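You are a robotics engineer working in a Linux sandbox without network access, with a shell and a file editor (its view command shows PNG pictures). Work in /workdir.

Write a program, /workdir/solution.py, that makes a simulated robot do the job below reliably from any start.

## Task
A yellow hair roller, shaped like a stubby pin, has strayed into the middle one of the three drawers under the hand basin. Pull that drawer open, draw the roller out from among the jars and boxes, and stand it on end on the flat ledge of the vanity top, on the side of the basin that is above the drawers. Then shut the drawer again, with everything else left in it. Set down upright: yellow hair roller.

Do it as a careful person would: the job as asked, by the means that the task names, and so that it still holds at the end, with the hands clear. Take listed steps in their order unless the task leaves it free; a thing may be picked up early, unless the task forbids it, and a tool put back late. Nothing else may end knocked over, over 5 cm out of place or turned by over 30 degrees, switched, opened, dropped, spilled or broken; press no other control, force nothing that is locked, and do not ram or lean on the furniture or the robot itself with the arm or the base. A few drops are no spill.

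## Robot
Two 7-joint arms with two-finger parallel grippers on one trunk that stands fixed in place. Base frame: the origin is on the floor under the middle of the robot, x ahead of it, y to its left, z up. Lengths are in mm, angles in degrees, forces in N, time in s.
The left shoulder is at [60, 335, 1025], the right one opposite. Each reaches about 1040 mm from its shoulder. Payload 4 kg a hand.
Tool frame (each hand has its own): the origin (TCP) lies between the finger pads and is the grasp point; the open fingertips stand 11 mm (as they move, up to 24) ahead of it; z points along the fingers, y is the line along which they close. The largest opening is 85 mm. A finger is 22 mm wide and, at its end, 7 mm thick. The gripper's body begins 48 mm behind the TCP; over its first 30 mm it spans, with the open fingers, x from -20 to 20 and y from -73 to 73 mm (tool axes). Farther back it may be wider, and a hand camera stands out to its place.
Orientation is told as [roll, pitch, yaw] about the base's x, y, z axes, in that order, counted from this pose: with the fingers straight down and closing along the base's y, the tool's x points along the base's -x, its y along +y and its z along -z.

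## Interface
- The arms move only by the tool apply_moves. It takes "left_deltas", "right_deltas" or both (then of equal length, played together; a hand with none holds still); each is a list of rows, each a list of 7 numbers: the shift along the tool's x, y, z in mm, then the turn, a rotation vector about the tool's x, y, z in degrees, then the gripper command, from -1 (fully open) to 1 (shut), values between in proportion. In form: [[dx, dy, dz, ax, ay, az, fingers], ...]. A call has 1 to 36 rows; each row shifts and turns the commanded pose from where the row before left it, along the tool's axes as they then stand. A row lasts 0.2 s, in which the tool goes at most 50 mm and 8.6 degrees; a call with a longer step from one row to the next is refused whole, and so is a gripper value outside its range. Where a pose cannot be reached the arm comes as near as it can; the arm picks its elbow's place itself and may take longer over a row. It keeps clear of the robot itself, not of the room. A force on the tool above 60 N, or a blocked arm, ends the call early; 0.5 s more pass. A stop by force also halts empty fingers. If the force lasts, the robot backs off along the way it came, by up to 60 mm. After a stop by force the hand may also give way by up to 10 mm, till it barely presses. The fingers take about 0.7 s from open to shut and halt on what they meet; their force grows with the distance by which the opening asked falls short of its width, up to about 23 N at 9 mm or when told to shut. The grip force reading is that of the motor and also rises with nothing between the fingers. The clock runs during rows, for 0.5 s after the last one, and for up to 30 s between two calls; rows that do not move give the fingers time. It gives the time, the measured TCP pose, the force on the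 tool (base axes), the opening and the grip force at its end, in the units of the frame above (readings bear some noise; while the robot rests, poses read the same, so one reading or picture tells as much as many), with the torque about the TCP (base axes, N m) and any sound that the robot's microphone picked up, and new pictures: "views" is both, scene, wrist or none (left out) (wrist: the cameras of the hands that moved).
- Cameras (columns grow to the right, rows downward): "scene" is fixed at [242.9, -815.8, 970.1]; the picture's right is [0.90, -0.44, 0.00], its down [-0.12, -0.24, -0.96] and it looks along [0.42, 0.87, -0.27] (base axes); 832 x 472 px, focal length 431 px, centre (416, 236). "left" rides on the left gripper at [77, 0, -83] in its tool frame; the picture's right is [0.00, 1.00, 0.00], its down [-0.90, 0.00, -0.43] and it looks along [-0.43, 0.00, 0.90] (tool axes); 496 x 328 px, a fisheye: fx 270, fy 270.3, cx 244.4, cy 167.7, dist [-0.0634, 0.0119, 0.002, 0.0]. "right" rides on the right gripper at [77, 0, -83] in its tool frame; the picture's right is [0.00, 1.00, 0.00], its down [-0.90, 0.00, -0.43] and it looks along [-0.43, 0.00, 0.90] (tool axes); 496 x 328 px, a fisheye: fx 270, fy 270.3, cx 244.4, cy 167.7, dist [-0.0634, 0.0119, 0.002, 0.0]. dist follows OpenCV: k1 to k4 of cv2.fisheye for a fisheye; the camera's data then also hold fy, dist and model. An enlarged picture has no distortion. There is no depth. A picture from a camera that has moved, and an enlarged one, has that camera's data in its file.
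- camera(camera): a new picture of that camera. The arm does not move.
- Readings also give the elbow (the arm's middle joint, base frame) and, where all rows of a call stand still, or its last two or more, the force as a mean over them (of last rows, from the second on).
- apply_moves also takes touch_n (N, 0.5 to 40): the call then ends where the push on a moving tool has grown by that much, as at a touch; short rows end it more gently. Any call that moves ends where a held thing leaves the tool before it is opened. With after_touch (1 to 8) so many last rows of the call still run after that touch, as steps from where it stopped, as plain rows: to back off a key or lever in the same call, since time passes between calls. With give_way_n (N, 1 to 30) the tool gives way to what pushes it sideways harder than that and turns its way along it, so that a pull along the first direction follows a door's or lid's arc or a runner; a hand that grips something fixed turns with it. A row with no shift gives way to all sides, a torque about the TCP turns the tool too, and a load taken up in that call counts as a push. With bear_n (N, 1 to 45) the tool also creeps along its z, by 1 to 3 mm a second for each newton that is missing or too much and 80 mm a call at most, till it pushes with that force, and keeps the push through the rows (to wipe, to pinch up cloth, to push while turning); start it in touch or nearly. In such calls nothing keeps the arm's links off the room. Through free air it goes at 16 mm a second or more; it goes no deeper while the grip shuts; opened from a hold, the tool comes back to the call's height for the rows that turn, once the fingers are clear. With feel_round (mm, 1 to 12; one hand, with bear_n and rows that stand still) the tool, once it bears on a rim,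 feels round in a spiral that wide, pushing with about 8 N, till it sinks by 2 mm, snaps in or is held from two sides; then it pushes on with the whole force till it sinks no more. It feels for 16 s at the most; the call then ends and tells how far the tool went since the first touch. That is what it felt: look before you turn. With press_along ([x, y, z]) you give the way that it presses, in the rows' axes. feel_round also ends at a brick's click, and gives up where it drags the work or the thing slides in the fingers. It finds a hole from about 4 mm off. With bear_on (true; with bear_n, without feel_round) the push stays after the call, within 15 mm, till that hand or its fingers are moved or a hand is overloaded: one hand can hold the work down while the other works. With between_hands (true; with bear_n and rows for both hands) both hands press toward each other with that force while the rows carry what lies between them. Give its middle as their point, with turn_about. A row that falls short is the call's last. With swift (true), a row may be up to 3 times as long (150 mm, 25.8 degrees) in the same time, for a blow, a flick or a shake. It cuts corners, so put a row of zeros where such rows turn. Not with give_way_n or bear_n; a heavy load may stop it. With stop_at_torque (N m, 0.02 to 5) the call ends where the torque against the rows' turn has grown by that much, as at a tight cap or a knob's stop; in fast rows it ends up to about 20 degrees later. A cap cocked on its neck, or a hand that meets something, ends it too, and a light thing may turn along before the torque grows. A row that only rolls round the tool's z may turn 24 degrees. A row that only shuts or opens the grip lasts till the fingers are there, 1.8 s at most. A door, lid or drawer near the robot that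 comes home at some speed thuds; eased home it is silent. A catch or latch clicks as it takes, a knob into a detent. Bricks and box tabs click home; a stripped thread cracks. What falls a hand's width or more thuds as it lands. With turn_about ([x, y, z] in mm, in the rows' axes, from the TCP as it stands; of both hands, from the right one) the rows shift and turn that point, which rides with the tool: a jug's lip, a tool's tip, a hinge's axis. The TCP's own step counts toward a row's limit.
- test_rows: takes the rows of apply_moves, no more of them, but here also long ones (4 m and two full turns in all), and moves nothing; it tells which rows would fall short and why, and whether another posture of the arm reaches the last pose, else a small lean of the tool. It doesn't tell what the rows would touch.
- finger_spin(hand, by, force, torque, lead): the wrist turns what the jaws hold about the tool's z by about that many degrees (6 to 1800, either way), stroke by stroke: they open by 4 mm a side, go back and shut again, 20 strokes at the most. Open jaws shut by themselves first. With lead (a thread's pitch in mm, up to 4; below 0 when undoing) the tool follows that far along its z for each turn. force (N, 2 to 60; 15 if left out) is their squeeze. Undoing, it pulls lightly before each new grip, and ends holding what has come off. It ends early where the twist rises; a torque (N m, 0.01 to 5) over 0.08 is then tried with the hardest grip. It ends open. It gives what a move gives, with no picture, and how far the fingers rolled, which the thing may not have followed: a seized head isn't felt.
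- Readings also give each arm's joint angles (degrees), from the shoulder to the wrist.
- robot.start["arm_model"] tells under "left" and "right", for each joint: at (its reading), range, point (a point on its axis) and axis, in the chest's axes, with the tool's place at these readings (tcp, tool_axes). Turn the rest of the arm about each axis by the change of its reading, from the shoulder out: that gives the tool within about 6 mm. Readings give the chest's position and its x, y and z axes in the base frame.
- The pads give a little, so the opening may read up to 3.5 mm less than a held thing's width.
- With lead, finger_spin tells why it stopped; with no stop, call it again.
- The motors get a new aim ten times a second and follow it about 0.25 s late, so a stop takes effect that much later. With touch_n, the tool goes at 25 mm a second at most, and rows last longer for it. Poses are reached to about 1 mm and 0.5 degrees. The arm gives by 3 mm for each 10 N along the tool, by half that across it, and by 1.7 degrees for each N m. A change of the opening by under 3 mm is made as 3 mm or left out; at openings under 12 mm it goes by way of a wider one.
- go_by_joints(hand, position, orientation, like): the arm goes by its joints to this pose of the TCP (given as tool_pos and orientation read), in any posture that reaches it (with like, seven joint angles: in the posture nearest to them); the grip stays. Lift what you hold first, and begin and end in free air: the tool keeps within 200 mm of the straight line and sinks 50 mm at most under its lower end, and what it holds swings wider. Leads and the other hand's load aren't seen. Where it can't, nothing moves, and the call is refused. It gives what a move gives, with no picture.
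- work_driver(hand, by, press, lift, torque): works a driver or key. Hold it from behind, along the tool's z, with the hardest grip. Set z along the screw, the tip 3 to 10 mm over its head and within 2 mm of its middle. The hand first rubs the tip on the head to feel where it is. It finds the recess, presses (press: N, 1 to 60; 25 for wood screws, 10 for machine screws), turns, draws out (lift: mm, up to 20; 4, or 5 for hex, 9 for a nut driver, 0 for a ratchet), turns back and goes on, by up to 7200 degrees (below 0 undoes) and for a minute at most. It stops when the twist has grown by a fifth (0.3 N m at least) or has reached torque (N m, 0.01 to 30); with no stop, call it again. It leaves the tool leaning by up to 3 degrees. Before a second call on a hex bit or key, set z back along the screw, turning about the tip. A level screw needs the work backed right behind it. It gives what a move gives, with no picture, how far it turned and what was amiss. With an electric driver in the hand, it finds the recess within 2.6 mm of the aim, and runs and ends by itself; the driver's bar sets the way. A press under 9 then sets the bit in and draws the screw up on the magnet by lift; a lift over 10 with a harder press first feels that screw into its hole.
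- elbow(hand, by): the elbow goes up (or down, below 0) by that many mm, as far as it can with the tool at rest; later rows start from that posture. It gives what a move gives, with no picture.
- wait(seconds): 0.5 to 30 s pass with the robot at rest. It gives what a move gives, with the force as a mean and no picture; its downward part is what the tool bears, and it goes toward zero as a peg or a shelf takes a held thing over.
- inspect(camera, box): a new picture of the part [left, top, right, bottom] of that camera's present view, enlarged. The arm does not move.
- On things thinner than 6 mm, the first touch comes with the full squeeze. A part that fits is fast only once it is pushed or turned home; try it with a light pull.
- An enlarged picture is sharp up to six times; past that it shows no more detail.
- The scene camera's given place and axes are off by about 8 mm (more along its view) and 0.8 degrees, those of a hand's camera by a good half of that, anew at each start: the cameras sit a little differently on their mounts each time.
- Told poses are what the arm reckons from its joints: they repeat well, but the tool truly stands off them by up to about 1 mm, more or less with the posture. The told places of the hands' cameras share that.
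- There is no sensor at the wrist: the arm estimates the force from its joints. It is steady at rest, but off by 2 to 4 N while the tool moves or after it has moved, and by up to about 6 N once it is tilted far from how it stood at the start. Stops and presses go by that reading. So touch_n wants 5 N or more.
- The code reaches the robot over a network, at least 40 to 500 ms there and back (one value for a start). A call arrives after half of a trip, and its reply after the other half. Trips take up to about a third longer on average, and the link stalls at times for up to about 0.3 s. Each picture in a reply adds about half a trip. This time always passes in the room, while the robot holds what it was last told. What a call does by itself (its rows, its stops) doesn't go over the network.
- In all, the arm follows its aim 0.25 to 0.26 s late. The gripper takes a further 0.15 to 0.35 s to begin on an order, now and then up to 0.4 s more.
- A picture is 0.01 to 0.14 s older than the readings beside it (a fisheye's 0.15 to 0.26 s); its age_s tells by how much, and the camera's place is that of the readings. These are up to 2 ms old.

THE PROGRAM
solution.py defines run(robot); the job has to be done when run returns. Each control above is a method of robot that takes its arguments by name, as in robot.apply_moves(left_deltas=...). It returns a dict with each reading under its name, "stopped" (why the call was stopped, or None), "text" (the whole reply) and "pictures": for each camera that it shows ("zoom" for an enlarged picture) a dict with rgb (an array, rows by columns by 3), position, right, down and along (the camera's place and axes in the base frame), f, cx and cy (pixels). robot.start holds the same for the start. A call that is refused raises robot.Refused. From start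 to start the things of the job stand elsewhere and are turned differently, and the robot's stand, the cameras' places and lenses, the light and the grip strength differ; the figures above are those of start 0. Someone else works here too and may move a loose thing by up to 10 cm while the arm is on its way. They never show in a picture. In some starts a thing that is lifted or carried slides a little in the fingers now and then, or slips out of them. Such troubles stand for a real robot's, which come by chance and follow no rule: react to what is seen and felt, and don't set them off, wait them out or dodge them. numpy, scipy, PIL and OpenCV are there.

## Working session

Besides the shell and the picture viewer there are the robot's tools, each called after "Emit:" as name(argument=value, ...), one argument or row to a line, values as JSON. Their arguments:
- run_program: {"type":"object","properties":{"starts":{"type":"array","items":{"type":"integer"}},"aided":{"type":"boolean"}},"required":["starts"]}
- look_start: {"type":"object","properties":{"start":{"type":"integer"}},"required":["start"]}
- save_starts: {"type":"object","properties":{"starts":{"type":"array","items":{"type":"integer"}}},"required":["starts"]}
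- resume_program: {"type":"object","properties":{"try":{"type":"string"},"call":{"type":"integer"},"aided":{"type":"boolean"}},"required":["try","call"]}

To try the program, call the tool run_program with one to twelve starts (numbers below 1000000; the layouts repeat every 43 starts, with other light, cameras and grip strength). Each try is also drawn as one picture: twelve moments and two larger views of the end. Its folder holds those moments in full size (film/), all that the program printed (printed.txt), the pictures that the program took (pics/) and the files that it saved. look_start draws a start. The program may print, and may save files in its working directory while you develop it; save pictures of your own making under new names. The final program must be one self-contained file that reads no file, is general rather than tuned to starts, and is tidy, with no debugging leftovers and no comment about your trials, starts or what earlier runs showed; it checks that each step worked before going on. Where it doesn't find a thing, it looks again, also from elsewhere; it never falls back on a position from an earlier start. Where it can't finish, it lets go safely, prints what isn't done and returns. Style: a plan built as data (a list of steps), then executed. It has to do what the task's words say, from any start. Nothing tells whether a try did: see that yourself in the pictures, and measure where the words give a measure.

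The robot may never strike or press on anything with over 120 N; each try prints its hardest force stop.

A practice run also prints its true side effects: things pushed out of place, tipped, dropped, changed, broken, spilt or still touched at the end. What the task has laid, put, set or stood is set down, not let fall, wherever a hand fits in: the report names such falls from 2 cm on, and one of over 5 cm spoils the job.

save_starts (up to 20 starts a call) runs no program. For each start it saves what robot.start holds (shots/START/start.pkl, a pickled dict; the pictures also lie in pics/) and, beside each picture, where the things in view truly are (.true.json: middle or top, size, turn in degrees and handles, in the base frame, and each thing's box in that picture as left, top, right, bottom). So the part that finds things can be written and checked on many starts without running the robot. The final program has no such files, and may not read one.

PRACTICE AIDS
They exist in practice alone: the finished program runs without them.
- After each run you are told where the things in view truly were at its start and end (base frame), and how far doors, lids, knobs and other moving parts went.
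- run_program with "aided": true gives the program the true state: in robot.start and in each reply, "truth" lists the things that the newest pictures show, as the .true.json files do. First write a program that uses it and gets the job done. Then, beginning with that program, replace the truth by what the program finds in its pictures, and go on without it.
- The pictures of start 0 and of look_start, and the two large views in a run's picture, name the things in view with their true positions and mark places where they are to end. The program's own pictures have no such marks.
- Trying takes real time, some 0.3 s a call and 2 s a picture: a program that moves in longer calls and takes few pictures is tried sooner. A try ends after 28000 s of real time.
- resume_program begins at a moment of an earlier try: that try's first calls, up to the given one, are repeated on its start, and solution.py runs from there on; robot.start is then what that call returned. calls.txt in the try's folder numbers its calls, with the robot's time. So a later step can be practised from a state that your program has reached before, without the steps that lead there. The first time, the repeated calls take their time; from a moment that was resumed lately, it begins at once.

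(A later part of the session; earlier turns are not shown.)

```bash
cd /workdir && cat src/f_steps.py && cat build.sh dev/shim.py dev/brief.sh dev/common.py dev/kin.py
```

```text
# ---------------------------------------------------------------- the job

PARKED = np.array([400.0, -420.0, 1030.0])
# Poses from which the drawer fronts are seen, and a posture that keeps the elbow clear of the trunk.
SURVEYS = [([420, 60, 760], [0, -25, 0]), ([400, 160, 720], [0, -30, -10]), ([400, -40, 720], [0, -30, 10])]
SURVEY_POSTURE = [15, 45, -25, 120, 130, 25, 40]
AT_KNOB, KNOB_OPENING = tool_axes(0, -30, 0), 56.0

# Where the roller may be: a zone, and the hand's places and orientations for looking there, all from the knob.
Area = namedtuple("Area", "zone looks views_wanted")
IN_DRAWER = Area([[40, -160, DRAWER_FLOOR], [340, 160, 30]],
                 [([170, 70, 230], [0, 0, 0]), ([150, -60, 250], [0, 0, 0]), ([190, -60, 230], [0, 25, 90]),
                  ([130, 40, 230], [0, 10, 90]), ([110, -90, 250], [0, 15, 150])], 3)
ON_TOP = Area([[0, -215, TOP - 130], [430, 560, TOP + 60]],
              [([60, -100, TOP + 150], [0, 35, 150]), ([0, -20, TOP + 120], [0, 55, 150]),
               ([120, 120, TOP + 150], [0, 35, 180]), ([60, 60, TOP + 130], [0, 50, 190])], 2)


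class Job:
    """What is known so far."""

    def __init__(self, robot):
        self.robot, self.hand = robot, Hand(robot, "left")
        self.room = None
        self.knob = None  # where the middle drawer's knob was last
        self.roller = None  # where the roller was last seen
        self.held = None  # the roller in tool axes, while it is in the hand
        self.goal = None  # where it is being carried
        self.on_knob = False


def hand_with_load(job):
    shape = hand_shape(max(job.hand.opening, 12.0))
    if job.held is None:
        return shape
    line = job.held.centre + np.linspace(-1, 1, 5)[:, None] * (ROLLER_HALF - 9) * job.held.axis
    return np.vstack([shape, balls(line, ROLLER_RADIUS)])


def try_travel(job, goal, then=(), shape=None):
    """Go to the goal by a clear way, if the arm can follow that and the poses that come then."""
    shape = hand_with_load(job) if shape is None else shape
    for way in clear_ways(job.room, job.hand.pose, goal, shape)[:3]:
        if job.hand.can_follow([*way, *then]):
            job.hand.move(*way, step=40 if job.held is None else 28)
            return True
    return False


def clear_the_way(job):
    other = Hand(job.robot, "right")
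    other.move(Pose(PARKED, other.pose.axes))


def find_drawer(job):
    for place, orientation in SURVEYS:
        job.hand.go_by_joints(place, orientation, SURVEY_POSTURE)
        job.knob = find_knob_column(job.hand.look())
        if job.knob is not None:
            return
    raise Trouble("the drawers' knobs are not in sight")


def poses_before_knob(knob):
    """A far and a near pose for looking at the knob. Close to the trunk, the hand comes more from above."""
    far = Pose(np.array([max(knob[0] - 145, 350), knob[1], knob[2] + 190]), tool_axes(0, np.interp(knob[0], [450, 600], [-20, -35]), 0))
    return far, Pose(knob + [-12, 0, 55], tool_axes(0, -22, 0))


def look_at_knob(job, within):
    hand = job.hand
    hand.fingers(OPEN)
    if hand.camera_offset is None:
        hand.camera_offset = camera_offset(hand.look(), *hand.pose, hand.opening)
    view = hand.look()
    knob = find_knob(view, job.knob, within)
    if knob is not None:
        knob = find_knob(hand.zoom(view, view.project(knob), 70), knob, 10)
    if knob is None:
        raise Trouble("the knob is not in sight")
    job.knob = knob


def take_knob(job):
    hand = job.hand
    hand.move(poses_before_knob(job.knob)[0])
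    look_at_knob(job, 60)
    hand.move(poses_before_knob(job.knob)[1])
    look_at_knob(job, 24)
    hand.fingers(KNOB_OPENING)
    job.on_knob = True
    hand.move(Pose(job.knob - X, AT_KNOB), step=15)
    hand.fingers(0)
    if not 24 < hand.opening < 37:
        raise Trouble("the fingers missed the knob")
    job.room = job.room or Room(job.knob)


def slide_drawer(job, x, **options):
    """Move the gripped knob toward this x."""
    hand = job.hand
    try:
        hand.push(shifted(hand.pose, (x - job.knob[0]) * X), **options)
    finally:
        job.knob = hand.pose.place * [1, 1, 0] + [1, 0, KNOB_HEIGHT]
    if hand.opening < 22:
        raise Trouble("the knob slipped out of the fingers")


def leave_knob(job):
    job.hand.fingers(KNOB_OPENING)
    job.hand.move(poses_before_knob(job.knob)[1], step=20)
    job.on_knob = False


def pull_drawer(job):
    end = job.room.open_knob[0]
    slide_drawer(job, end + 6, step=15, give_way_n=5)
    slide_drawer(job, end - 12, step=3, touch_n=10)
    job.room = Room(np.r_[job.room.knob[0], job.knob[1:]])
    leave_knob(job)
    look_at_knob(job, 40)
    if abs(job.knob[0] - end) > 9:
        raise Trouble("the drawer is not fully open")
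    job.hand.move(poses_before_knob(job.knob)[0])


def search(job, area, origin):
    """Look over the area; gives the views and the sightings of the roller."""
    views, sightings = [], []
    for place, orientation in area.looks:
        if len(sightings) < area.views_wanted and try_travel(job, Pose(origin + place, tool_axes(*orientation))):
            job.hand.fingers(OPEN)
            views.append(job.hand.look())
            sightings += filter(None, [job.hand.sight_roller(views[-1], origin + np.array(area.zone))])
    return views, sightings


def find_roller(job):
    room = job.room
    areas = [(IN_DRAWER, room.open_knob), (ON_TOP, room.knob)]
    for area, origin in areas if job.hand.pose.place[0] < room.knob[0] - 30 else areas[::-1]:
        views, sightings = search(job, area, origin)
        if area is IN_DRAWER and views:
            room.contents = find_contents(views, room)
        if len(sightings) > 1:
            job.roller, misfit = locate_roller(room, sightings)
            if misfit > 0.8:
                raise Trouble("the views of the roller do not agree")
            return
    raise Trouble("the roller is not in sight")


def sight_near(job, roller):
    sighting = job.hand.sight_roller(job.hand.look(), [roller.centre - 35, roller.centre + 35])
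    if sighting is None:
        raise Trouble("the roller is not where it was")
    return sighting


def hover_over_roller(job):
    """Bring the hand before the roller, ready for the best grip that the arm can reach."""
    refused = []
    for _, hold, pose in rated_grips(job.room, job.roller):
        if len(refused) < 20 and all(swing_between(pose, other) > 12 for other in refused):
            if try_travel(job, backed_off(pose), then=[pose]):
                job.hand.fingers(hold.opening)
                return hold, pose
            refused.append(pose)
    raise Trouble("there is no room to grasp the roller")


def grasp_roller(job):
    hand = job.hand
    for _ in range(3):
        hold, pose = hover_over_roller(job)
        before = job.roller
        job.roller, misfit = fit_roller([sight_near(job, before)], before, *freedoms(before), stiffness=0.1)
        shift = job.roller.centre - before.centre
        if misfit > 0.8 or np.linalg.norm(shift) > 12:
            raise Trouble("the roller has moved")
        if np.linalg.norm(shift) < 2.5 and angle_between(before.axis, job.roller.axis) < 5:
            break
    pose = shifted(pose, shift)
    hand.move(backed_off(pose, 55))
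    hand.push(pose, step=4, touch_n=8)
    if hand.miss(pose) < 4:
        hand.fingers(0)
    if abs(hand.opening + 1 - hold.width) > 4:
        hand.fingers(hold.opening)
        hand.move(backed_off(hand.pose), step=15)
        raise Trouble("the fingers did not get round the roller")
    job.held = hold.after
    hand.move(shifted(hand.pose, 35 * UP), step=15)


def look_at_load(job):
    """See how the roller now lies in the fingers; gives its pose in the room."""
    place, axes = job.hand.pose
    guess = Roller(place + axes @ job.held.centre, axes @ job.held.axis)
    sightings = [sight_near(job, guess)]
    roller, misfit = fit_roller(sightings, guess, axes.T[::2], np.cross(axes[:, 1], guess.axis), stiffness=0.1)
    if misfit < 1.2:
        roller = with_hollow_ahead(roller, sightings)
        job.held = Roller(axes.T @ (roller.centre - place), axes.T @ roller.axis)
    return roller if misfit < 1.2 else guess


def release_opening(job):
    return min(job.hand.opening + 26, OPEN)


def carry_roller(job):
    look_at_load(job)
    shape = hand_shape(release_opening(job), job.hand.opening)
    for pose, goal in itertools.islice(rated_releases(job.room, job.held, shape), 25):
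        if try_travel(job, shifted(pose, 35 * UP), then=[pose]):
            job.goal = goal
            return
    raise Trouble("there is no way to carry the roller")


def set_down(job):
    """Lower the roller till it is felt and seen to rest, then let go."""
    hand, touches = job.hand, 0
    while True:
        roller = look_at_load(job)
        if angle_between(roller.axis, job.goal.axis) > 10:
            raise Trouble("the roller has turned in the fingers")
        gap = roller.centre[2] - job.goal.centre[2]
        if touches > 2 or touches > 0 and gap < 5:
            break
        if not hand.push(shifted(hand.pose, -(gap + 12) * UP), step=3, touch_n=6):
            raise Trouble("the roller met nothing to rest on")
        touches += 1
    release_roller(job)


def release_roller(job):
    job.hand.fingers(release_opening(job))
    job.held = None
    job.hand.move(backed_off(job.hand.pose), step=15)


def check_roller(job):
    find_roller(job)
    goal = standing_goal(job.room)
    if angle_between(job.roller.axis, UP) > 8 or np.linalg.norm(job.roller.centre - goal.centre) > 35:
        raise Trouble("the roller does not stand on the ledge yet")


def return_to_drawer(job):
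    place, orientation = SURVEYS[0]
    if not try_travel(job, Pose(np.array(place, float), tool_axes(*orientation))):
        raise Trouble("there is no way back to the drawer")
    job.hand.go_by_joints(place, orientation, SURVEY_POSTURE)


def push_drawer(job):
    home = job.room.knob[0]
    slide_drawer(job, max(home - 22, job.knob[0]), step=15, give_way_n=5)
    for _ in range(2):  # the first push may end at the catch
        slide_drawer(job, home + 12, step=1.5, touch_n=12)
    leave_knob(job)
    look_at_knob(job, 40)
    if job.knob[0] < home - 4:
        raise Trouble("the drawer is not shut")


def withdraw(job):
    job.hand.move(poses_before_knob(job.knob)[0])


def let_go(job):
    """Leave the hand empty and free, with whatever it held at rest."""
    hand = job.hand
    if job.on_knob:
        leave_knob(job)
    elif job.held is not None and hand.is_holding():
        hand.push(Pose(np.r_[hand.pose.place[:2], job.room.knob[2] + DRAWER_FLOOR], hand.pose.axes), step=5, touch_n=7)
        release_roller(job)
    job.held = None


Step = namedtuple("Step", "name action on_trouble")
PLAN = [
    Step("move the right hand aside", clear_the_way, "move the right hand aside"),
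    Step("find the middle drawer", find_drawer, "find the middle drawer"),
    Step("take its knob", take_knob, "take its knob"),
    Step("pull the drawer open", pull_drawer, "take its knob"),
    Step("find the roller", find_roller, "find the roller"),
    Step("grasp the roller", grasp_roller, "find the roller"),
    Step("carry it to the ledge", carry_roller, "find the roller"),
    Step("set it down", set_down, "find the roller"),
    Step("check that it stands", check_roller, "grasp the roller"),
    Step("return to the drawer", return_to_drawer, "return to the drawer"),
    Step("take the knob again", take_knob, "take the knob again"),
    Step("push the drawer shut", push_drawer, "take the knob again"),
    Step("withdraw the hand", withdraw, "withdraw the hand"),
]
TRIES_PER_STEP = 5


def attempt(name, action, job):
    try:
        action(job)
        return True
    except (Trouble, job.robot.Refused) as trouble:
        print(f"Could not {name}: {trouble}.")
        return False


def run(robot):
    job, names = Job(robot), [step.name for step in PLAN]
    failures, index = dict.fromkeys(names, 0), 0
    while index < len(PLAN):
        step = PLAN[index]
        if attempt(step.name, step.action, job):
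            index += 1
            continue
        attempt("let go", let_go, job)
        failures[step.name] += 1
        index = names.index(step.on_trouble)
        if failures[step.name] == TRIES_PER_STEP:
            print("Not done:", "; ".join(names[index:]))
            return
    print("The roller stands on the ledge and the drawer is shut.")
#!/bin/bash
cd /workdir; cat src/*.py "$@" > solution.py; python3 -c "import ast;ast.parse(open('solution.py').read())"; wc -l solution.py


# ======== development shim
import time as _time, json as _json
np.set_printoptions(precision=1, suppress=True, linewidth=200)
_truth = {}
def _note(*a):
    open('notes.txt', 'a').write(' '.join(map(str, a)) + '\n')
class _Spy:
    def __init__(s, robot): s._r = robot; s.start = robot.start; s.Refused = robot.Refused; s._see(robot.start); s.n = 0
    def _see(s, r):
        for t in r.get('truth') or []: _truth[t['name']] = t
    def __getattr__(s, name):
        def call(**kw):
            r = getattr(s._r, name)(**kw); s._see(r); s.n += 1
            if name in ('apply_moves', 'go_by_joints'):
                odd = [l for l in r['text'].split('\n') if any(w in l for w in ('reach', 'heard', 'leant'))]
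                _note('   ', s.n, name[:5], len(kw.get('left_deltas', [])), 't', r['clock'], r['left_tool_pos'], r['left_orientation'], 'F', r['left_force'], 'w', r['left_width'], 'J', np.round(r['left_joint angles']).astype(int), r['stopped'] or '', *odd)
            if name == 'test_rows' and 'short' in r['text']: _note('   ', s.n, 'test', r['text'][:200].replace('\n', ' '))
            return r
        return call
def _rs(r): return 'c%s a%s' % (r.centre, np.round(r.axis * 100).astype(int))
def _tr():
    t = _truth.get('yellow hair roller'); return t and (t['centre'], 'tilt', t['tilt'], 'yaw', t['yaw'])
def _wrap(name, show):
    f = globals()[name]
    def g(*a, **k):
        t = _time.process_time(); r = f(*a, **k); _note('  ', name, show(r, *a), 'cpu %.1f' % (_time.process_time() - t)); return r
    globals()[name] = g
_wrap('locate_roller', lambda r, room, s: (_rs(r[0]), 'rel', (r[0].centre - room.open_knob).round().tolist(), 'misfit %.2f' % r[1], len(s), 'TRUE', _tr()))
_wrap('look_at_load', lambda r, job: (_rs(r), 'held', _rs(job.held), 'TRUE', _tr()))
_wrap('look_at_knob', lambda r, job, w: (job.knob, job.hand.camera_offset, 'TRUE', _truth.get('vanity second drawer', {}).get('handles')))
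_wrap('find_contents', lambda r, v, room: [(b - room.open_knob)[:, :2].T.ravel().astype(int).tolist() for b in r])
_wrap('hover_over_roller', lambda r, job: ('hold', _rs(r[0].before), 'open %.0f cost %.1f' % (r[0].opening, r[0].cost), 'clear', job.room.clearance(r[1].place[None], r[1].axes[None], hand_shape(r[0].opening, r[0].width))))
_fit = fit_roller
def fit_roller(s, g, *a, **k):
    r = _fit(s, g, *a, **k)
    if k.get('stiffness'): _note('   fit', _rs(r[0]), 'shift', r[0].centre - g.centre, 'misfit %.2f' % r[1], 'TRUE', _tr())
    return r
_attempt = attempt
def attempt(name, action, job):
    _note('STEP', name); ok = _attempt(name, action, job)
    if not ok: _note('FAILED')
    return ok
_run = run
def run(robot): _run(_Spy(robot))
#!/bin/bash
# brief.sh run... : the notes without plain moves
for r in "$@"; do echo "== $r"; grep -v -E '^STEP|look_at_knob|find_contents|look_at_load' /workdir/runs/$r/notes.txt | awk '!/ apply | go_by / || /reach|leant|left the|limit|blocked/' | sed "s/array//g; s/'//g; s/cpu.*//; s/, tilt,/ t/; s/, yaw,/ y/" | cut -c1-${W:-170}; done
import sys,time; sys.path.insert(0,'/workdir/dev')
from data import *
exec(''.join(open(f).read() for f in sorted(glob.glob('/workdir/src/*.py'))))
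np.set_printoptions(precision=1,suppress=True,linewidth=200)
def off_of(log):
    r=log['far']; return camera_offset(View(r['pictures']['left']), np.array(r['left_tool_pos']), tool_axes(*r['left_orientation']), r['left_width'])
def view(pic, off):
    ax=np.array([pic['right'],pic['down'],pic['along']]); 
    R=ax.T@np.array([[0,1,0],[-0.9026,0,-0.4305],[-0.4305,0,0.9026]])
    return View(pic,R@off)
def sight(v):
    p=yellow_patch(v,[[-1e4]*3,[1e4]*3]); return Sighting(v,v.rays(p[np.linspace(0,len(p)-1,70).astype(int)]))
import numpy as np, pickle
from scipy.spatial.transform import Rotation as Rot
from scipy.optimize import least_squares
from lib import rot_of, rpy_of
class Kin:
    def __init__(s, start, hand):
        m = start['arm_model'][hand]; c = np.array(start['chest position'])
        s.at = np.array(m['at']); s.pt = np.array(m['point']) + c; s.ax = np.array(m['axis']); s.ax /= np.linalg.norm(s.ax, axis=1)[:, None]
        s.tcp = np.array(m['tcp']) + c; s.R = np.array(m['tool_axes']).T; s.rng = np.array(m['range'])
    def fk(s, q):
        R = np.eye(3); t = np.zeros(3); pts = []
        for i in range(7):
            pts.append(R @ s.pt[i] + t)
            Q = Rot.from_rotvec(s.ax[i] * np.radians(q[i] - s.at[i])).as_matrix()
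            t = t + R @ (s.pt[i] - Q @ s.pt[i]); R = R @ Q
        return R @ s.tcp + t, R @ s.R, np.array(pts)
    def ik(s, p, R, like, w=0.02):
        def f(q):
            a, B, _ = s.fk(q)
            return np.r_[a - p, 300 * Rot.from_matrix(R.T @ B).as_rotvec(), w * (q - like)]
        r = least_squares(f, np.clip(like, s.rng[:, 0] + 1, s.rng[:, 1] - 1), bounds=s.rng.T)
        return r.x, np.linalg.norm(r.fun[:6])
```

```bash
cd /workdir && ls runs | tail -20; grep -v ' test ' runs/017_start6/notes.txt | cut -c1-260 | head -60
```

```text
009_start2
009_start3
009_start4
009_start5
009_start6
009_start7
009_start8
009_start9
010_start4
011_start5
012_start11
013_start13
014_start2
015_start2
016_start2
017_start11
017_start13
017_start3
017_start5
017_start6
STEP move the right hand aside
    1 apply 0 t 2.0 [490.4, 233.9, 1057.2] [0.1, -0.1, 0.0] F [-3.6, -2.0, 2.4] w 85.3 J [-23  28 -58  81  24  84 146] 
STEP find the middle drawer
    2 go_by 0 t 8.1 [419.5, 60.4, 760.2] [-0.2, -25.1, 0.2] F [0.5, -0.4, 3.2] w 85.3 J [ 26  46 -33 124  97  41  41] 
STEP take its knob
    4 apply 7 t 10.9 [560.1, 103.8, 560.7] [0.1, -34.7, -0.1] F [0.5, 0.2, 4.4] w 85.3 J [ 19  79 -21 106 139  50  23] 
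   look_at_knob (array([699.7, 105.7, 371. ]), array([ 8.5, -1.5, -5.4]), 'TRUE', [[698.0, 107.0, 371.0]]) cpu 0.2
    8 apply 5 t 14.4 [688.1, 105.4, 427.0] [-0.1, -22.3, 0.0] F [0.4, -0.8, 3.8] w 85.3 J [ 40  98  35  61  99 -18  27] 
   look_at_knob (array([698.2, 106.8, 371. ]), array([ 8.5, -1.5, -5.4]), 'TRUE', [[698.0, 107.0, 371.0]]) cpu 0.1
    11 apply 1 t 16.4 [688.5, 105.6, 426.6] [-0.1, -22.3, 0.0] F [0.0, -1.2, 5.4] w 56.5 J [ 40  98  35  61 100 -18  27] 
    12 apply 4 t 18.3 [696.6, 106.9, 371.2] [0.2, -29.6, 0.0] F [1.9, 0.4, 4.7] w 56.5 J [ 41 107  35  55  73  -9  48] 
    13 apply 1 t 20.1 [696.3, 106.5, 370.9] [0.1, -29.6, 0.0] F [-0.4, -0.9, 5.2] w 30.9 J [ 41 107  35  55  72  -9  48] 
STEP pull the drawer open
    14 apply 19 t 23.1 [547.2, 106.1, 370.3] [-0.4, -32.2, 0.8] F [-3.1, -2.1, 1.1] w 30.9 J [ 73 116  50  84  24 -28  60] stopped in row 12 (left hand): the arm was blocked (hand on something outside); the commanded pose is now the measured one
FAILED
STEP let go
    15 apply 1 t 24.6 [547.9, 106.0, 371.0] [-0.5, -32.3, 0.8] F [0.0, -2.4, 3.2] w 55.6 J [ 73 117  50  84  24 -28  60] 
    16 apply 3 t 25.9 [536.7, 106.0, 426.4] [-0.1, -21.9, -0.1] F [-1.7, 1.2, 3.5] w 55.6 J [ 64 102  45  91  46 -32  60] 
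STEP take its knob
    17 apply 5 t 27.8 [402.2, 105.2, 559.2] [0.4, -30.0, -0.1] F [0.1, 0.2, 4.6] w 55.6 J [ 91  94  47 126  26 -42  66] 
    18 apply 1 t 29.2 [402.4, 105.4, 559.4] [0.4, -30.0, -0.1] F [0.6, -1.2, 3.2] w 85.3 J [ 91  94  47 126  26 -42  66] 
   look_at_knob (array([546. , 105.7, 371. ]), array([ 8.5, -1.5, -5.4]), 'TRUE', [[550.0, 107.0, 371.0]]) cpu 0.1
    21 apply 5 t 31.5 [535.0, 105.9, 426.1] [-0.1, -22.0, 0.2] F [0.1, -1.2, 2.2] w 85.3 J [ 64 102  45  91  46 -32  60] 
   look_at_knob (array([548.5, 106.3, 371. ]), array([ 8.5, -1.5, -5.4]), 'TRUE', [[550.0, 107.0, 371.0]]) cpu 0.1
    24 apply 1 t 33.3 [534.6, 105.8, 426.3] [-0.1, -22.1, 0.2] F [0.1, -1.3, 2.3] w 56.5 J [ 64 102  45  91  46 -32  60] 
    25 apply 4 t 34.7 [547.1, 105.5, 371.6] [-0.2, -29.7, -0.1] F [0.2, -0.5, 4.1] w 56.5 J [ 70 114  48  84  28 -29  62] 
    26 apply 1 t 36.0 [546.5, 106.1, 371.1] [-0.1, -29.7, 0.0] F [0.5, 0.2, 3.6] w 31.3 J [ 70 114  48  84  28 -29  62] 
STEP pull the drawer open
    27 apply 9 t 38.1 [479.9, 106.1, 371.1] [0.0, -29.8, 0.2] F [-2.8, -1.5, 4.6] w 31.3 J [ 77 113  42  92  16 -30  71] stopped in row 7 (left hand): the arm was blocked (hand on something outside); the commanded pose is now the measured one the left forearm 
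FAILED
STEP let go
    28 apply 1 t 39.6 [481.6, 106.3, 371.0] [0.0, -29.9, 0.2] F [-1.1, -0.8, 3.7] w 55.6 J [ 77 113  42  92  16 -30  71] 
    29 apply 3 t 41.0 [468.4, 105.6, 426.1] [-0.2, -22.3, 0.2] F [0.3, -0.8, 3.2] w 55.6 J [ 70 101  39 100  31 -33  72] 
STEP take its knob
    30 apply 5 t 42.8 [350.3, 106.3, 561.6] [0.3, -22.7, -0.1] F [-1.1, 0.2, 4.0] w 55.6 J [ 87  86  40 130  28 -40  74] 
    31 apply 1 t 44.2 [350.5, 106.4, 561.4] [0.0, -23.1, 0.1] F [-0.6, -0.3, 4.8] w 85.3 J [ 87  86  40 130  27 -40  74] 
   look_at_knob (array([480. , 105.2, 371. ]), array([ 8.5, -1.5, -5.4]), 'TRUE', [[483.0, 107.0, 371.0]]) cpu 0.1
    34 apply 5 t 46.4 [467.6, 105.1, 425.1] [0.4, -21.8, -0.5] F [-0.5, -2.4, 3.3] w 85.3 J [ 70 101  39 100  32 -32  72] 
   look_at_knob (array([482. , 106.3, 371. ]), array([ 8.5, -1.5, -5.4]), 'TRUE', [[483.0, 107.0, 371.0]]) cpu 0.1
    37 apply 1 t 48.4 [467.5, 105.0, 425.8] [-0.1, -21.7, -0.4] F [-1.7, -2.4, 5.7] w 56.5 J [ 69 101  39 100  32 -33  72] 
    38 apply 4 t 49.8 [481.0, 105.9, 371.2] [0.4, -30.1, -0.2] F [0.2, -1.7, 4.7] w 56.5 J [ 77 113  41  92  15 -29  73] 
    39 apply 1 t 51.8 [480.8, 106.0, 371.0] [0.4, -30.1, -0.2] F [1.2, -3.6, 4.3] w 30.9 J [ 77 113  41  92  14 -29  73] 
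STEP pull the drawer open
    40 apply 5 t 52.9 [469.7, 106.0, 370.8] [0.3, -30.2, -0.2] F [1.2, -1.2, 3.8] w 30.9 J [ 77 112  38  93  10 -29  79] stopped in row 3 (left hand): the arm was blocked (hand on something outside); the commanded pose is now the measured one the left forearm 
FAILED
STEP let go
    41 apply 1 t 54.1 [469.7, 106.2, 370.7] [0.4, -30.3, -0.2] F [0.6, 0.6, 4.3] w 55.6 J [ 77 112  38  93  10 -29  79] 
    42 apply 3 t 55.5 [458.5, 106.3, 426.5] [-0.1, -21.9, -0.2] F [0.9, -0.1, 2.7] w 55.6 J [ 68  99  35 102  26 -32  80] 
STEP take its knob
    43 apply 5 t 57.4 [349.7, 105.8, 561.2] [0.3, -22.3, 0.1] F [-0.6, -1.8, 4.9] w 55.6 J [ 83  83  35 129  22 -37  82] 
    44 apply 1 t 58.8 [350.1, 105.6, 560.8] [0.3, -22.3, 0.1] F [1.2, -1.0, 6.1] w 85.3 J [ 83  83  35 129  22 -37  82] 
   look_at_knob (array([468.9, 105.4, 371. ]), array([ 8.5, -1.5, -5.4]), 'TRUE', [[472.0, 107.0, 371.0]]) cpu 0.1
    47 apply 5 t 61.0 [456.5, 104.1, 425.1] [-0.1, -21.9, 0.2] F [-0.4, 0.7, 4.3] w 85.3 J [ 68  99  34 101  26 -31  81] 
   look_at_knob (array([470.5, 106.4, 371. ]), array([ 8.5, -1.5, -5.4]), 'TRUE', [[472.0, 107.0, 371.0]]) cpu 0.1
    50 apply 1 t 62.9 [456.5, 104.2, 425.3] [0.0, -21.9, -0.1] F [0.3, 1.0, 3.6] w 56.5 J [ 68  99  34 102  26 -31  81] 
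    51 apply 4 t 64.4 [469.4, 106.1, 371.5] [-0.2, -30.1, 0.2] F [0.7, -0.8, 2.4] w 56.5 J [ 76 112  38  94   9 -30  80] 
    52 apply 1 t 65.8 [468.9, 106.2, 371.3] [-0.3, -30.1, 0.2] F [0.7, -1.9, 2.7] w 31.3 J [ 76 112  38  94   9 -30  80] 
STEP pull the drawer open
    53 apply 4 t 67.3 [420.7, 106.1, 371.3] [-1.2, -29.9, 0.3] F [7.4, 0.0, 0.1] w 31.3 J [ 76 109  28  99  -6 -33  98]  the left forearm leant on something, up to 27 N
    54 apply 8 t 68.5 [411.9, 106.1, 371.5] [-1.4, -29.8, 0.2] F [-1.8, 0.1, 3.8] w 31.3 J [ 75 108  26 100  -9 -34 103] stopped in row 3 (left hand): the arm was blocked (hand on something outside); the commanded pose is now the measured one the left forearm 
```

```bash
cd /workdir && grep -v ' test ' runs/016_start2/notes.txt | cut -c1-230 | head -90; cat dev/lib.py | head -30; python3 -c "
import pickle; s=pickle.load(open('shots/14/start.pkl','rb')); print(s['arm_model']['left'])"
```

```text
STEP move the right hand aside
    1 apply 0 t 1.6 [563.2, 275.9, 962.6] [-0.3, 0.2, 0.4] F [-0.2, -1.0, -0.5] w 85.1 J [-18  37 -42  80  25  73 154] 
STEP find the middle drawer
    2 go_by 0 t 8.0 [420.0, 60.2, 760.2] [0.0, -25.3, 0.2] F [-0.9, 0.2, 0.6] w 85.1 J [ 27  46 -32 124  97  41  41] 
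STEP take its knob
    4 apply 6 t 10.3 [499.4, 58.5, 559.9] [0.1, -34.5, -0.3] F [-2.0, -1.7, -0.6] w 85.1 J [ 28  80 -22 109 134  55  17] 
   look_at_knob (array([645.8,  61.5, 371. ]), array([ 1. ,  4. , -0.3]), 'TRUE', [[648.0, 57.0, 371.0]]) cpu 0.3
    8 apply 5 t 13.0 [633.6, 61.4, 426.4] [-0.2, -22.3, 0.2] F [-1.7, -0.5, 0.6] w 85.1 J [25 93 -9 67 94 17 65] 
   look_at_knob (array([646.7,  60.2, 371. ]), array([ 1. ,  4. , -0.3]), 'TRUE', [[648.0, 57.0, 371.0]]) cpu 0.0
    11 apply 1 t 14.5 [633.5, 61.6, 426.7] [-0.3, -22.3, 0.2] F [-1.8, -0.6, 0.3] w 56.3 J [25 93 -9 67 94 18 65] 
    12 apply 4 t 15.9 [645.6, 59.6, 372.0] [0.4, -30.1, -0.3] F [-1.6, -0.9, -1.6] w 56.3 J [ 28 102  -8  60 118  22  42] 
    13 apply 1 t 17.4 [645.5, 59.6, 371.8] [0.3, -30.1, -0.3] F [-2.4, -2.6, -1.3] w 31.1 J [ 28 102  -8  60 118  22  41] 
STEP pull the drawer open
    14 apply 19 t 21.8 [368.5, 59.4, 372.0] [-0.9, -29.6, -1.3] F [4.1, 0.9, -1.6] w 31.1 J [ 37 107 -22  97 144  62   5] 
    15 apply 8 t 24.1 [357.3, 59.3, 372.0] [-1.1, -29.6, -1.5] F [0.5, -0.7, -0.9] w 31.1 J [ 38 108 -22  98 144  63   4] stopped in row 8 (left hand): the force on the tool changed by as much as was asked; the commanded pose now 
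    16 apply 1 t 25.3 [357.4, 56.4, 372.2] [-1.1, -29.1, -2.1] F [-0.9, -2.0, -0.7] w 55.7 J [ 38 107 -22  98 144  62   4] 
    17 apply 3 t 26.5 [345.9, 59.6, 426.6] [0.2, -22.1, 0.1] F [-0.5, -0.8, -1.3] w 55.7 J [ 35  98 -25 106 137  56   8] 
    18 apply 1 t 27.7 [345.9, 59.5, 425.7] [0.2, -22.2, 0.1] F [-0.6, -0.7, -1.3] w 85.1 J [ 35  98 -25 106 137  56   8] 
   look_at_knob (array([358.8,  58.9, 371. ]), array([ 1. ,  4. , -0.3]), 'TRUE', [[360.0, 57.0, 371.0]]) cpu 0.1
    21 apply 4 t 29.6 [350.2, 58.7, 561.4] [-0.1, -19.9, 0.0] F [-1.4, -0.9, -0.5] w 85.1 J [ 32  79 -30 121 127  53  12] 
STEP find the roller
    23 apply 5 t 32.7 [529.3, 129.9, 599.6] [-0.1, 0.2, 0.0] F [-1.5, -0.5, -0.8] w 85.1 J [ -1  76 -42  89  68  44 108] 
    27 apply 4 t 34.5 [508.0, -1.9, 621.1] [0.1, 0.1, 0.0] F [-0.9, 0.0, 0.4] w 85.1 J [ 14  76 -44  79  62  50 103] 
    31 apply 17 t 39.0 [549.3, -0.0, 600.9] [0.0, 25.3, 89.8] F [-1.1, -0.9, 0.2] w 85.1 J [  0  79 -40  84  41  21  44] 
   find_contents [[59, 124, -46, 43], [134, 196, -46, 43], [203, 268, -49, 40], [62, 130, 53, 136], [143, 214, 56, 136]] cpu 0.0
   locate_roller ('c[496.  -55.1 318.5] a[  0   0 100]', 'rel', [137.0, -114.0, -52.0], 'misfit 0.24', 3, 'TRUE', ([497.0, -57.0, 318.0], 'tilt', 0, 'yaw', 157.0)) cpu 1.0
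STEP grasp the roller
    35 apply 6 t 43.0 [495.6, -12.7, 392.3] [-0.4, 29.9, 89.6] F [-0.8, -0.4, -2.0] w 85.1 J [  2 105 -36  71  48   6  50] 
    36 apply 1 t 44.4 [496.5, -12.9, 393.4] [-0.4, 29.8, 89.6] F [-0.7, 0.0, -1.5] w 47.3 J [  2 105 -36  71  48   6  50] 
   hover_over_roller ('hold', 'c[-1.   0.  15.7] a[ 50   0 -87]', 'open 48 cost 2.1', 'clear', array([16.4])) cpu 0.6
   fit c[498.  -54.3 318.5] a[  0   0 100] shift [2.  0.8 0. ] misfit 0.17 TRUE ([497.0, -57.0, 318.0], 'tilt', 0, 'yaw', 157.0)
    39 apply 1 t 45.6 [497.2, -19.6, 380.2] [0.1, 29.8, 90.4] F [-1.3, -0.5, -0.1] w 47.3 J [  3 108 -37  68  48   8  51] 
    40 apply 14 t 49.0 [499.1, -47.2, 332.9] [0.2, 29.8, 89.9] F [-1.4, 0.2, -0.2] w 47.3 J [  6 116 -44  55  48  14  57] 
    41 apply 1 t 50.9 [499.1, -46.4, 333.2] [0.2, 30.2, 89.9] F [-1.2, -0.8, -0.4] w 26.0 J [  5 117 -45  55  48  14  57] 
    42 apply 3 t 52.1 [498.2, -46.7, 367.8] [0.2, 30.1, 89.9] F [-1.8, 0.0, -1.3] w 26.0 J [  5 110 -40  62  47  11  52] 
STEP carry it to the ledge
   fit c[498.1 -55.6 353.4] a[  0   0 100] shift [-0.  -1.9 -0.3] misfit 0.27 TRUE ([498.0, -58.0, 355.0], 'tilt', 0, 'yaw', 157.0)
   look_at_load ('c[498.1 -55.6 353.4] a[  0   0 100]', 'held', 'c[ 0.5  0.  16.9] a[ 50   0 -86]', 'TRUE', ([498.0, -58.0, 355.0], 'tilt', 0, 'yaw', 157.0)) cpu 0.1
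    46 apply 29 t 59.2 [745.8, -62.0, 857.1] [0.1, 30.4, 135.0] F [-0.3, -1.1, -0.8] w 26.0 J [ 18  59 -21  56  12  38  14] 
STEP set it down
   fit c[752.  -68.3 843.1] a[  0   0 100] shift [-0.1  0.1  0.3] misfit 0.29 TRUE ([751.0, -70.0, 844.0], 'tilt', 0, 'yaw', -158.0)
   look_at_load ('c[752.  -68.3 843.1] a[  0   0 100]', 'held', 'c[ 0.5  0.  16.6] a[ 51   0 -86]', 'TRUE', ([751.0, -70.0, 844.0], 'tilt', 0, 'yaw', -158.0)) cpu 0.1
    49 apply 16 t 63.2 [745.7, -61.7, 822.4] [0.0, 30.4, 135.0] F [-2.0, -2.2, 0.5] w 26.0 J [ 18  61 -20  58  12  34  14] stopped in row 15 (left hand): the force on the tool changed by as much as was asked; the commanded pose no
   fit c[752.2 -68.2 807.4] a[  0   0 100] shift [ 0.2 -0.2 -0.9] misfit 0.28 TRUE ([751.0, -70.0, 809.0], 'tilt', 0, 'yaw', -158.0)
   look_at_load ('c[752.2 -68.2 807.4] a[  0   0 100]', 'held', 'c[ 0.3  0.  17.5] a[ 51   0 -86]', 'TRUE', ([751.0, -70.0, 809.0], 'tilt', 0, 'yaw', -158.0)) cpu 0.1
    52 apply 1 t 64.9 [745.7, -61.8, 822.4] [0.0, 30.4, 135.0] F [-1.9, -2.4, -0.2] w 51.5 J [ 18  61 -20  58  12  34  14] 
    53 apply 5 t 66.5 [719.9, -36.8, 882.6] [0.1, 30.4, 135.0] F [-1.1, -1.7, -1.2] w 51.5 J [ 15  53 -21  66  11  35  14] 
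STEP check that it stands
    55 apply 4 t 68.1 [707.2, -40.0, 930.2] [0.0, 34.8, 150.3] F [-1.2, -1.6, -2.3] w 51.5 J [26 44 -8 74 11 28 -8] 
    56 apply 1 t 69.5 [707.9, -40.8, 930.3] [0.1, 34.8, 150.2] F [-1.7, -2.1, -2.3] w 85.1 J [26 44 -8 74 11 28 -8] 
    60 apply 3 t 71.5 [646.2, 39.6, 900.2] [-0.2, 55.1, 149.8] F [-2.1, -1.4, -2.2] w 85.1 J [ 24  38   0 115  10 -28  -6] 
   locate_roller ('c[752.1 -66.6 808.5] a[  0   0 100]', 'rel', [393.0, -126.0, 438.0], 'misfit 0.24', 2, 'TRUE', ([751.0, -70.0, 808.0], 'tilt', 0, 'yaw', -158.0)) cpu 0.6
STEP return to the drawer
    64 apply 32 t 80.5 [419.8, 60.0, 759.8] [0.0, -25.2, 0.1] F [-1.1, -0.7, 0.5] w 85.1 J [ 73  44  32 126  60  -3  68] 
    65 go_by 0 t 84.9 [420.4, 59.5, 759.4] [0.3, -24.8, -0.2] F [-2.2, -0.5, -0.5] w 85.1 J [ 27  46 -32 123  96  40  43] 
STEP take the knob again
    66 apply 6 t 86.8 [349.3, 58.6, 561.2] [-0.4, -20.4, 0.3] F [-2.6, -1.6, -0.8] w 85.1 J [ 33  78 -29 121 128  53  11] 
   look_at_knob (array([358.1,  59.2, 371. ]), array([ 1. ,  4. , -0.3]), 'TRUE', [[360.0, 57.0, 371.0]]) cpu 0.1
    69 apply 4 t 89.3 [347.2, 59.1, 427.3] [0.2, -21.9, 0.0] F [-2.8, -1.2, -1.1] w 85.1 J [ 35  97 -24 106 137  55   7] 
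   look_at_knob (array([358.6,  59.5, 371. ]), array([ 1. ,  4. , -0.3]), 'TRUE', [[360.0, 57.0, 371.0]]) cpu 0.0
    72 apply 1 t 91.1 [347.0, 59.1, 427.2] [0.2, -21.9, 0.0] F [-2.6, -1.3, -1.0] w 56.3 J [ 35  97 -24 106 137  55   7] 
    73 apply 4 t 92.6 [357.6, 59.0, 370.7] [-0.2, -29.7, -0.2] F [-1.9, -2.2, -0.7] w 56.3 J [ 39 107 -22  97 141  62   3] 
    74 apply 1 t 94.5 [357.7, 59.2, 370.9] [-0.2, -29.7, -0.2] F [-1.6, -0.3, -0.2] w 31.1 J [ 39 107 -22  97 141  62   3] 
STEP push the drawer shut
    75 apply 18 t 98.8 [619.2, 59.4, 370.5] [0.9, -29.3, -0.5] F [-8.0, -1.5, 3.3] w 31.1 J [ 30 101  -6  64 121  23  34] 
    76 apply 26 t 101.6 [644.5, 59.5, 370.2] [1.0, -29.8, -0.5] F [6.1, -5.1, -5.1] w 31.1 J [ 30 102  -4  60 114  20  41] stopped in row 11 (left hand): the force on the tool changed by as much as was asked; the commanded pose no
    77 apply 9 t 104.0 [645.6, 59.4, 370.5] [1.2, -29.5, -0.6] F [-14.0, -1.3, 1.7] w 31.1 J [ 31 102  -3  59 112  19  43] 
    78 apply 1 t 105.8 [645.7, 59.4, 370.5] [1.2, -29.5, -0.6] F [-3.2, -1.9, -1.3] w 55.7 J [ 31 102  -3  59 111  19  43] 
    79 apply 3 t 107.0 [639.5, 60.3, 427.5] [0.2, -22.3, -0.2] F [-2.4, -1.2, -2.3] w 55.7 J [27 93 -6 66 87 16 70] 
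FAILED
STEP let go
    80 apply 1 t 108.0 [635.9, 58.7, 426.4] [0.2, -21.9, -0.1] F [-2.4, -0.8, -1.9] w 55.7 J [27 93 -6 66 86 16 72] 
STEP take the knob again
    81 apply 5 t 110.1 [502.0, 59.3, 561.9] [-0.3, -35.1, 0.3] F [-1.1, -2.3, -0.7] w 55.7 J [ 30  79 -20 109 134  54  14] 
    82 apply 1 t 111.3 [501.1, 59.3, 561.2] [-0.2, -35.2, 0.3] F [-2.3, -2.5, -1.0] w 85.1 J [ 30  79 -20 109 134  54  14] 
   look_at_knob (array([646.4,  61.5, 371. ]), array([ 1. ,  4. , -0.3]), 'TRUE', [[648.0, 57.0, 371.0]]) cpu 0.1
    85 apply 5 t 113.8 [633.7, 61.3, 425.4] [-0.2, -21.9, 0.1] F [-1.9, -1.1, -0.3] w 85.1 J [26 93 -7 67 90 16 68] 
   look_at_knob (array([645.7,  59.5, 371. ]), array([ 1. ,  4. , -0.3]), 'TRUE', [[648.0, 57.0, 371.0]]) cpu 0.0
    88 apply 1 t 115.4 [633.8, 61.2, 425.3] [-0.2, -21.9, 0.1] F [-2.1, -0.7, -0.8] w 56.3 J [27 93 -7 67 90 16 68] 
    89 apply 4 t 117.5 [644.5, 61.1, 370.1] [0.2, -29.8, 0.0] F [-1.8, -1.3, -1.1] w 56.3 J [ 30 102  -4  60 116  20  39] 
    90 apply 1 t 118.9 [644.2, 59.6, 370.1] [0.1, -29.7, 0.0] F [-2.1, -4.2, -1.7] w 31.1 J [ 30 102  -4  60 116  20  39] 
STEP push the drawer shut
    91 apply 2 t 119.9 [632.6, 59.8, 370.1] [0.2, -30.5, 0.0] F [11.7, -6.8, -5.4] w 31.1 J [ 30 102  -6  63 122  23  34] 
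    92 apply 17 t 123.9 [644.2, 59.6, 370.2] [0.5, -29.6, -0.2] F [-8.5, -3.7, 1.2] w 31.1 J [ 30 102  -4  60 115  20  40] 
    93 apply 9 t 125.4 [644.3, 59.6, 370.2] [0.5, -29.8, -0.3] F [-2.3, -4.4, -0.8] w 31.1 J [ 30 102  -4  60 115  20  39] stopped in row 4 (left hand): the force on the tool changed by as much as was asked; the commanded pose now
    94 apply 1 t 127.0 [644.5, 60.7, 370.4] [0.7, -29.8, 0.0] F [-3.1, -1.0, -0.7] w 55.7 J [ 30 102  -4  60 114  20  40] 
    95 apply 3 t 128.3 [632.1, 60.3, 426.3] [0.1, -22.1, 0.0] F [-1.2, -0.5, -0.6] w 55.7 J [28 93 -6 67 90 15 67] 
    96 apply 1 t 129.7 [632.8, 59.7, 426.3] [0.1, -22.2, 0.0] F [-1.5, -1.0, 0.3] w 85.1 J [28 93 -6 67 90 15 67] 
   look_at_knob (array([646.4,  59.8, 371. ]), array([ 1. ,  4. , -0.3]), 'TRUE', [[648.0, 57.0, 371.0]]) cpu 0.1
STEP withdraw the hand
import numpy as np, cv2, pickle, json
VERB = False
from scipy.spatial.transform import Rotation as Rot
R0 = np.diag([-1.0, 1.0, -1.0])
def rot_of(rpy): return Rot.from_euler('xyz', rpy, degrees=True).as_matrix() @ R0
def rpy_of(R): return Rot.from_matrix(R @ R0.T).as_euler('xyz', degrees=True)
class Arm:
    def __init__(s, robot, hand):
        s.robot, s.hand = robot, hand
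        s.last = robot.start; s.grip = -1.0
    @property
    def pos(s): return np.array(s.last[s.hand + '_tool_pos'], float)
    @property
    def rot(s): return rot_of(s.last[s.hand + '_orientation'])
    def rows(s, way, step=40., turn=7., grip=None):
        g = s.grip if grip is None else grip
        p, R = s.pos, s.rot; out = []
        for q, Q in way:
            q = np.array(q, float); Q = R if Q is None else Q
            rv = Rot.from_matrix(R.T @ Q).as_rotvec()
            n = int(max(1, np.ceil(np.linalg.norm(q - p) / step), np.ceil(np.degrees(np.linalg.norm(rv)) / turn)))
            for i in range(n):
                Ri = R @ Rot.from_rotvec(rv * i / n).as_matrix()
                out.append([*map(float, Ri.T @ (q - p) / n), *map(float, np.degrees(rv) / n), g])
            p, R = q, Q
        return out
    def play(s, rows, **kw):
        for i in range(0, len(rows), 36):
            s.last = s.robot.apply_moves(**{s.hand + '_deltas': rows[i:i + 36]}, **kw)
            if s.last['stopped']: break
{'at': [-17.7, 39.82, -54.66, 81.41, 32.65, 75.39, 141.22], 'range': [[-175.0, 175.0], [-126.0, 126.0], [-175.0, 175.0], [2.0, 145.0], [-175.0, 175.0], [-117.0, 117.0], [-175.0, 175.0]], 'point': [[60.0, 330.0, -128.4], [58.4, 335.1, 0.0], [184.8, 382.2, 161.6], [310.4, 418.4, 326.5], [465.1, 287.4, 277.4], [544.9, 223.1, 250.8], [544.9, 222.9, 83.3]], 'axis': [[0.0, 0.0, -1.0], [-0.3041, 0.9526, 0.0], [0.6101, 0.1947, 0.7681], [0.421, 0.7415, -0.5224], [0.7549, -0.6058, -0.2515], [0.6258, 0.78, -0.0003], [0.0005, -0.0007, -1.0]], 'slides': [False, False, False, False, False, False, False], 'tcp': [545.0, 222.8, -58.7], 'tool_axes': [[-1.0, -0.0007, -0.0005], [-0.0007, 1.0, -0.0007], [0.0005, -0.0007, -1.0]]}
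```

```bash
cd /workdir && for r in 017_start13 017_start3 017_start5 017_start11; do echo == $r; grep -v ' test ' runs/$r/notes.txt | grep -v -E 'look_at_knob' | awk '/STEP find the roller/{exit} {print}' | sed 's/F \[[^]]*\]//' | grep -v 'apply 1 ' | cut -c1-150 | head -14; done; python3 - <<'E'
import json,glob
for i in range(32):
    try:
        t=json.load(open(glob.glob(f'/workdir/shots/{i}/pics/*scene*.true.json')[0]))
        t=t if isinstance(t,list) else t.get('things',t)
        print(i,[x['handles'] for x in t if 'second' in x['name']],end='; ')
    except Exception as e: print(i,'?',end='; ')
E
```

```text
== 017_start13
STEP move the right hand aside
    1 apply 0 t 2.7 [504.4, 201.1, 968.5] [0.0, -0.1, 0.0]  w 85.2 J [-13  32 -46  88  24  70 143] 
STEP find the middle drawer
    2 go_by 0 t 8.9 [419.8, 60.4, 760.3] [-0.1, -25.0, 0.1]  w 85.2 J [ 27  46 -32 124  97  41  42] 
STEP take its knob
    4 apply 6 t 12.1 [502.6, 59.1, 560.8] [0.5, -35.1, -0.2]  w 85.2 J [ 29  80 -22 108 133  55  17] 
    8 apply 5 t 16.7 [634.2, 54.8, 425.9] [-0.6, -21.9, 0.0]  w 85.2 J [ 25  93 -10  66  92  18  69] 
    12 apply 4 t 21.4 [646.4, 55.7, 371.0] [0.1, -30.1, -0.1]  w 56.4 J [ 29 102  -7  59 116  22  42] 
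STEP pull the drawer open
    14 apply 19 t 28.3 [367.5, 56.7, 371.0] [-2.3, -29.8, -0.6]  w 30.8 J [ 36 108 -22  97 146  63   3] 
    15 apply 8 t 30.9 [357.2, 56.6, 371.2] [-2.5, -29.8, -0.6]  w 30.8 J [ 37 108 -22  98 146  64   2] stopped in row 8 (left hand): the force on the 
    17 apply 3 t 34.4 [345.8, 56.0, 426.1] [0.3, -22.2, -0.2]  w 55.6 J [ 35  98 -25 106 136  56   8] 
    21 apply 4 t 39.3 [350.5, 56.1, 561.0] [-0.1, -20.1, -0.2]  w 85.2 J [ 32  79 -30 120 126  53  13] 
== 017_start3
STEP move the right hand aside
    1 apply 0 t 2.0 [502.6, 207.7, 1005.7] [0.0, 0.0, 0.0]  w 85.1 J [-12  28 -42  85  19  74 148] 
STEP find the middle drawer
    2 go_by 0 t 8.1 [419.7, 59.3, 760.2] [0.3, -25.1, 0.0]  w 85.1 J [ 27  46 -33 124  96  42  42] 
STEP take its knob
    4 apply 6 t 10.5 [503.2, 7.1, 560.8] [-0.2, -35.0, 0.1]  w 85.1 J [ 34  80 -23 102 126  52  22] 
    8 apply 5 t 13.5 [634.6, 6.0, 425.7] [-0.1, -21.9, -0.2]  w 85.1 J [ 24  97 -23  58  89  29  80] 
    12 apply 4 t 17.2 [646.3, 5.2, 370.9] [0.1, -29.9, 0.1]  w 56.4 J [ 31 105 -14  51 102  26  60] 
STEP pull the drawer open
    14 apply 19 t 22.9 [366.8, 6.4, 371.5] [-1.8, -32.2, 0.4]  w 31.2 J [ 45 106 -23  90 136  60   5] 
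    15 apply 8 t 25.2 [357.4, 6.6, 371.4] [-2.1, -32.2, 0.5]  w 30.8 J [ 46 107 -23  91 136  61   3] stopped in row 8 (left hand): the force on the to
    17 apply 3 t 27.7 [346.4, 6.6, 426.2] [-0.2, -22.3, 0.1]  w 56.4 J [ 41  96 -25  99 129  51  11] 
    21 apply 4 t 31.3 [350.3, 5.7, 561.8] [-0.2, -19.9, -0.2]  w 85.1 J [ 38  77 -30 113 118  48  18] 
== 017_start5
STEP move the right hand aside
    1 apply 0 t 1.8 [475.4, 264.3, 1026.5] [0.0, -0.1, 0.0]  w 85.1 J [-16  20 -34  90  11  74 160] 
STEP find the middle drawer
    2 go_by 0 t 8.7 [419.7, 59.7, 759.8] [0.2, -25.0, -0.2]  w 85.1 J [ 27  46 -32 124  97  41  42] 
STEP take its knob
    4 apply 7 t 11.6 [610.7, 60.6, 560.8] [0.0, -34.8, 0.2]  w 85.1 J [ 22  79 -20  94 128  41  33] 
    8 apply 5 t 15.7 [738.5, 56.3, 426.8] [-0.1, -22.3, 0.2]  w 85.1 J [ 17 104 -32  36  73  33 116] 
    12 apply 4 t 19.7 [745.8, 56.8, 371.4] [-0.1, -29.8, -0.1]  w 56.2 J [ 21 112 -23  29  79  25 103] 
STEP pull the drawer open
    14 apply 19 t 26.3 [466.9, 56.4, 371.2] [0.4, -31.4, 0.0]  w 31.2 J [ 35 103 -16  87 139  49  10] 
    15 apply 8 t 28.8 [456.8, 56.5, 371.4] [1.0, -31.0, -0.1]  w 31.2 J [ 36 103 -16  88 138  49  10] stopped in row 8 (left hand): the force on the t
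    17 apply 3 t 31.6 [445.5, 57.3, 425.5] [-0.1, -21.7, -0.3]  w 56.2 J [ 31  92 -17  96 135  39  16] 
    21 apply 5 t 35.7 [349.7, 56.0, 561.6] [0.2, -21.0, -0.1]  w 85.1 J [ 37  77 -25 121 127  50   8] 
== 017_start11
STEP move the right hand aside
    1 apply 0 t 2.6 [479.6, 256.2, 1019.6] [-0.1, 0.0, 0.1]  w 85.3 J [-31  30 -64  89  28  78 144] 
STEP find the middle drawer
    2 go_by 0 t 8.5 [420.5, 59.5, 759.8] [0.0, -25.1, -0.1]  w 85.3 J [ 27  46 -32 124  97  40  42] 
STEP take its knob
    4 apply 7 t 11.3 [552.1, 110.8, 560.9] [-0.2, -34.7, 0.3]  w 85.3 J [ 19  79 -21 108 140  51  21] 
    8 apply 5 t 14.6 [685.7, 107.7, 425.8] [0.2, -22.0, 0.0]  w 85.3 J [ 39  97  32  61 105 -16  25] 
    12 apply 4 t 18.1 [697.7, 106.4, 371.3] [0.1, -30.0, -0.2]  w 56.4 J [ 27 103   5  54 112  10  41] 
STEP pull the drawer open
    14 apply 19 t 23.8 [419.6, 107.0, 370.9] [0.3, -30.5, -0.6]  w 30.8 J [ 28 106 -19  97 148  60   7] 
    15 apply 8 t 26.0 [409.3, 107.0, 371.0] [0.4, -30.5, -0.7]  w 30.8 J [ 29 107 -19  98 148  61   6] stopped in row 8 (left hand): the force on the 
    17 apply 3 t 28.8 [397.9, 106.9, 426.8] [0.1, -22.0, 0.0]  w 55.6 J [ 26  96 -21 107 144  52  10] 
    21 apply 4 t 32.3 [351.1, 107.8, 561.0] [0.0, -19.6, -0.1]  w 85.3 J [ 27  80 -27 127 135  55   8] 
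0 [[[648.0, 7.0, 371.0]]]; 1 [[[748.0, 57.0, 371.0]]]; 2 [[[648.0, 57.0, 371.0]]]; 3 [[[648.0, 7.0, 371.0]]]; 4 [[[648.0, 107.0, 371.0]]]; 5 [[[748.0, 57.0, 371.0]]]; 6 [[[698.0, 107.0, 371.0]]]; 7 [[[698.0, 57.0, 371.0]]]; 8 [[[698.0, 7.0, 371.0]]]; 9 [[[648.0, 7.0, 371.0]]]; 10 [[[648.0, 57.0, 371.0]]]; 11 [[[698.0, 107.0, 371.0]]]; 12 [[[698.0, 107.0, 371.0]]]; 13 [[[648.0, 57.0, 371.0]]]; 14 [[[698.0, 57.0, 371.0]]]; 15 [[[748.0, 57.0, 371.0]]]; 16 [[[698.0, 7.0, 371.0]]]; 17 [[[648.0, 7.0, 371.0]]]; 18 [[[648.0, 57.0, 371.0]]]; 19 [[[698.0, 107.0, 371.0]]]; 20 [[[698.0, 57.0, 371.0]]]; 21 [[[748.0, 57.0, 371.0]]]; 22 [[[748.0, 57.0, 371.0]]]; 23 [[[698.0, 107.0, 371.0]]]; 24 [[[648.0, 57.0, 371.0]]]; 25 [[[698.0, 7.0, 371.0]]]; 26 [[[698.0, 57.0, 371.0]]]; 27 [[[698.0, 57.0, 371.0]]]; 28 [[[698.0, 7.0, 371.0]]]; 29 [[[698.0, 107.0, 371.0]]]; 30 [[[698.0, 107.0, 371.0]]]; 31 [[[648.0, 57.0, 371.0]]]; 
```

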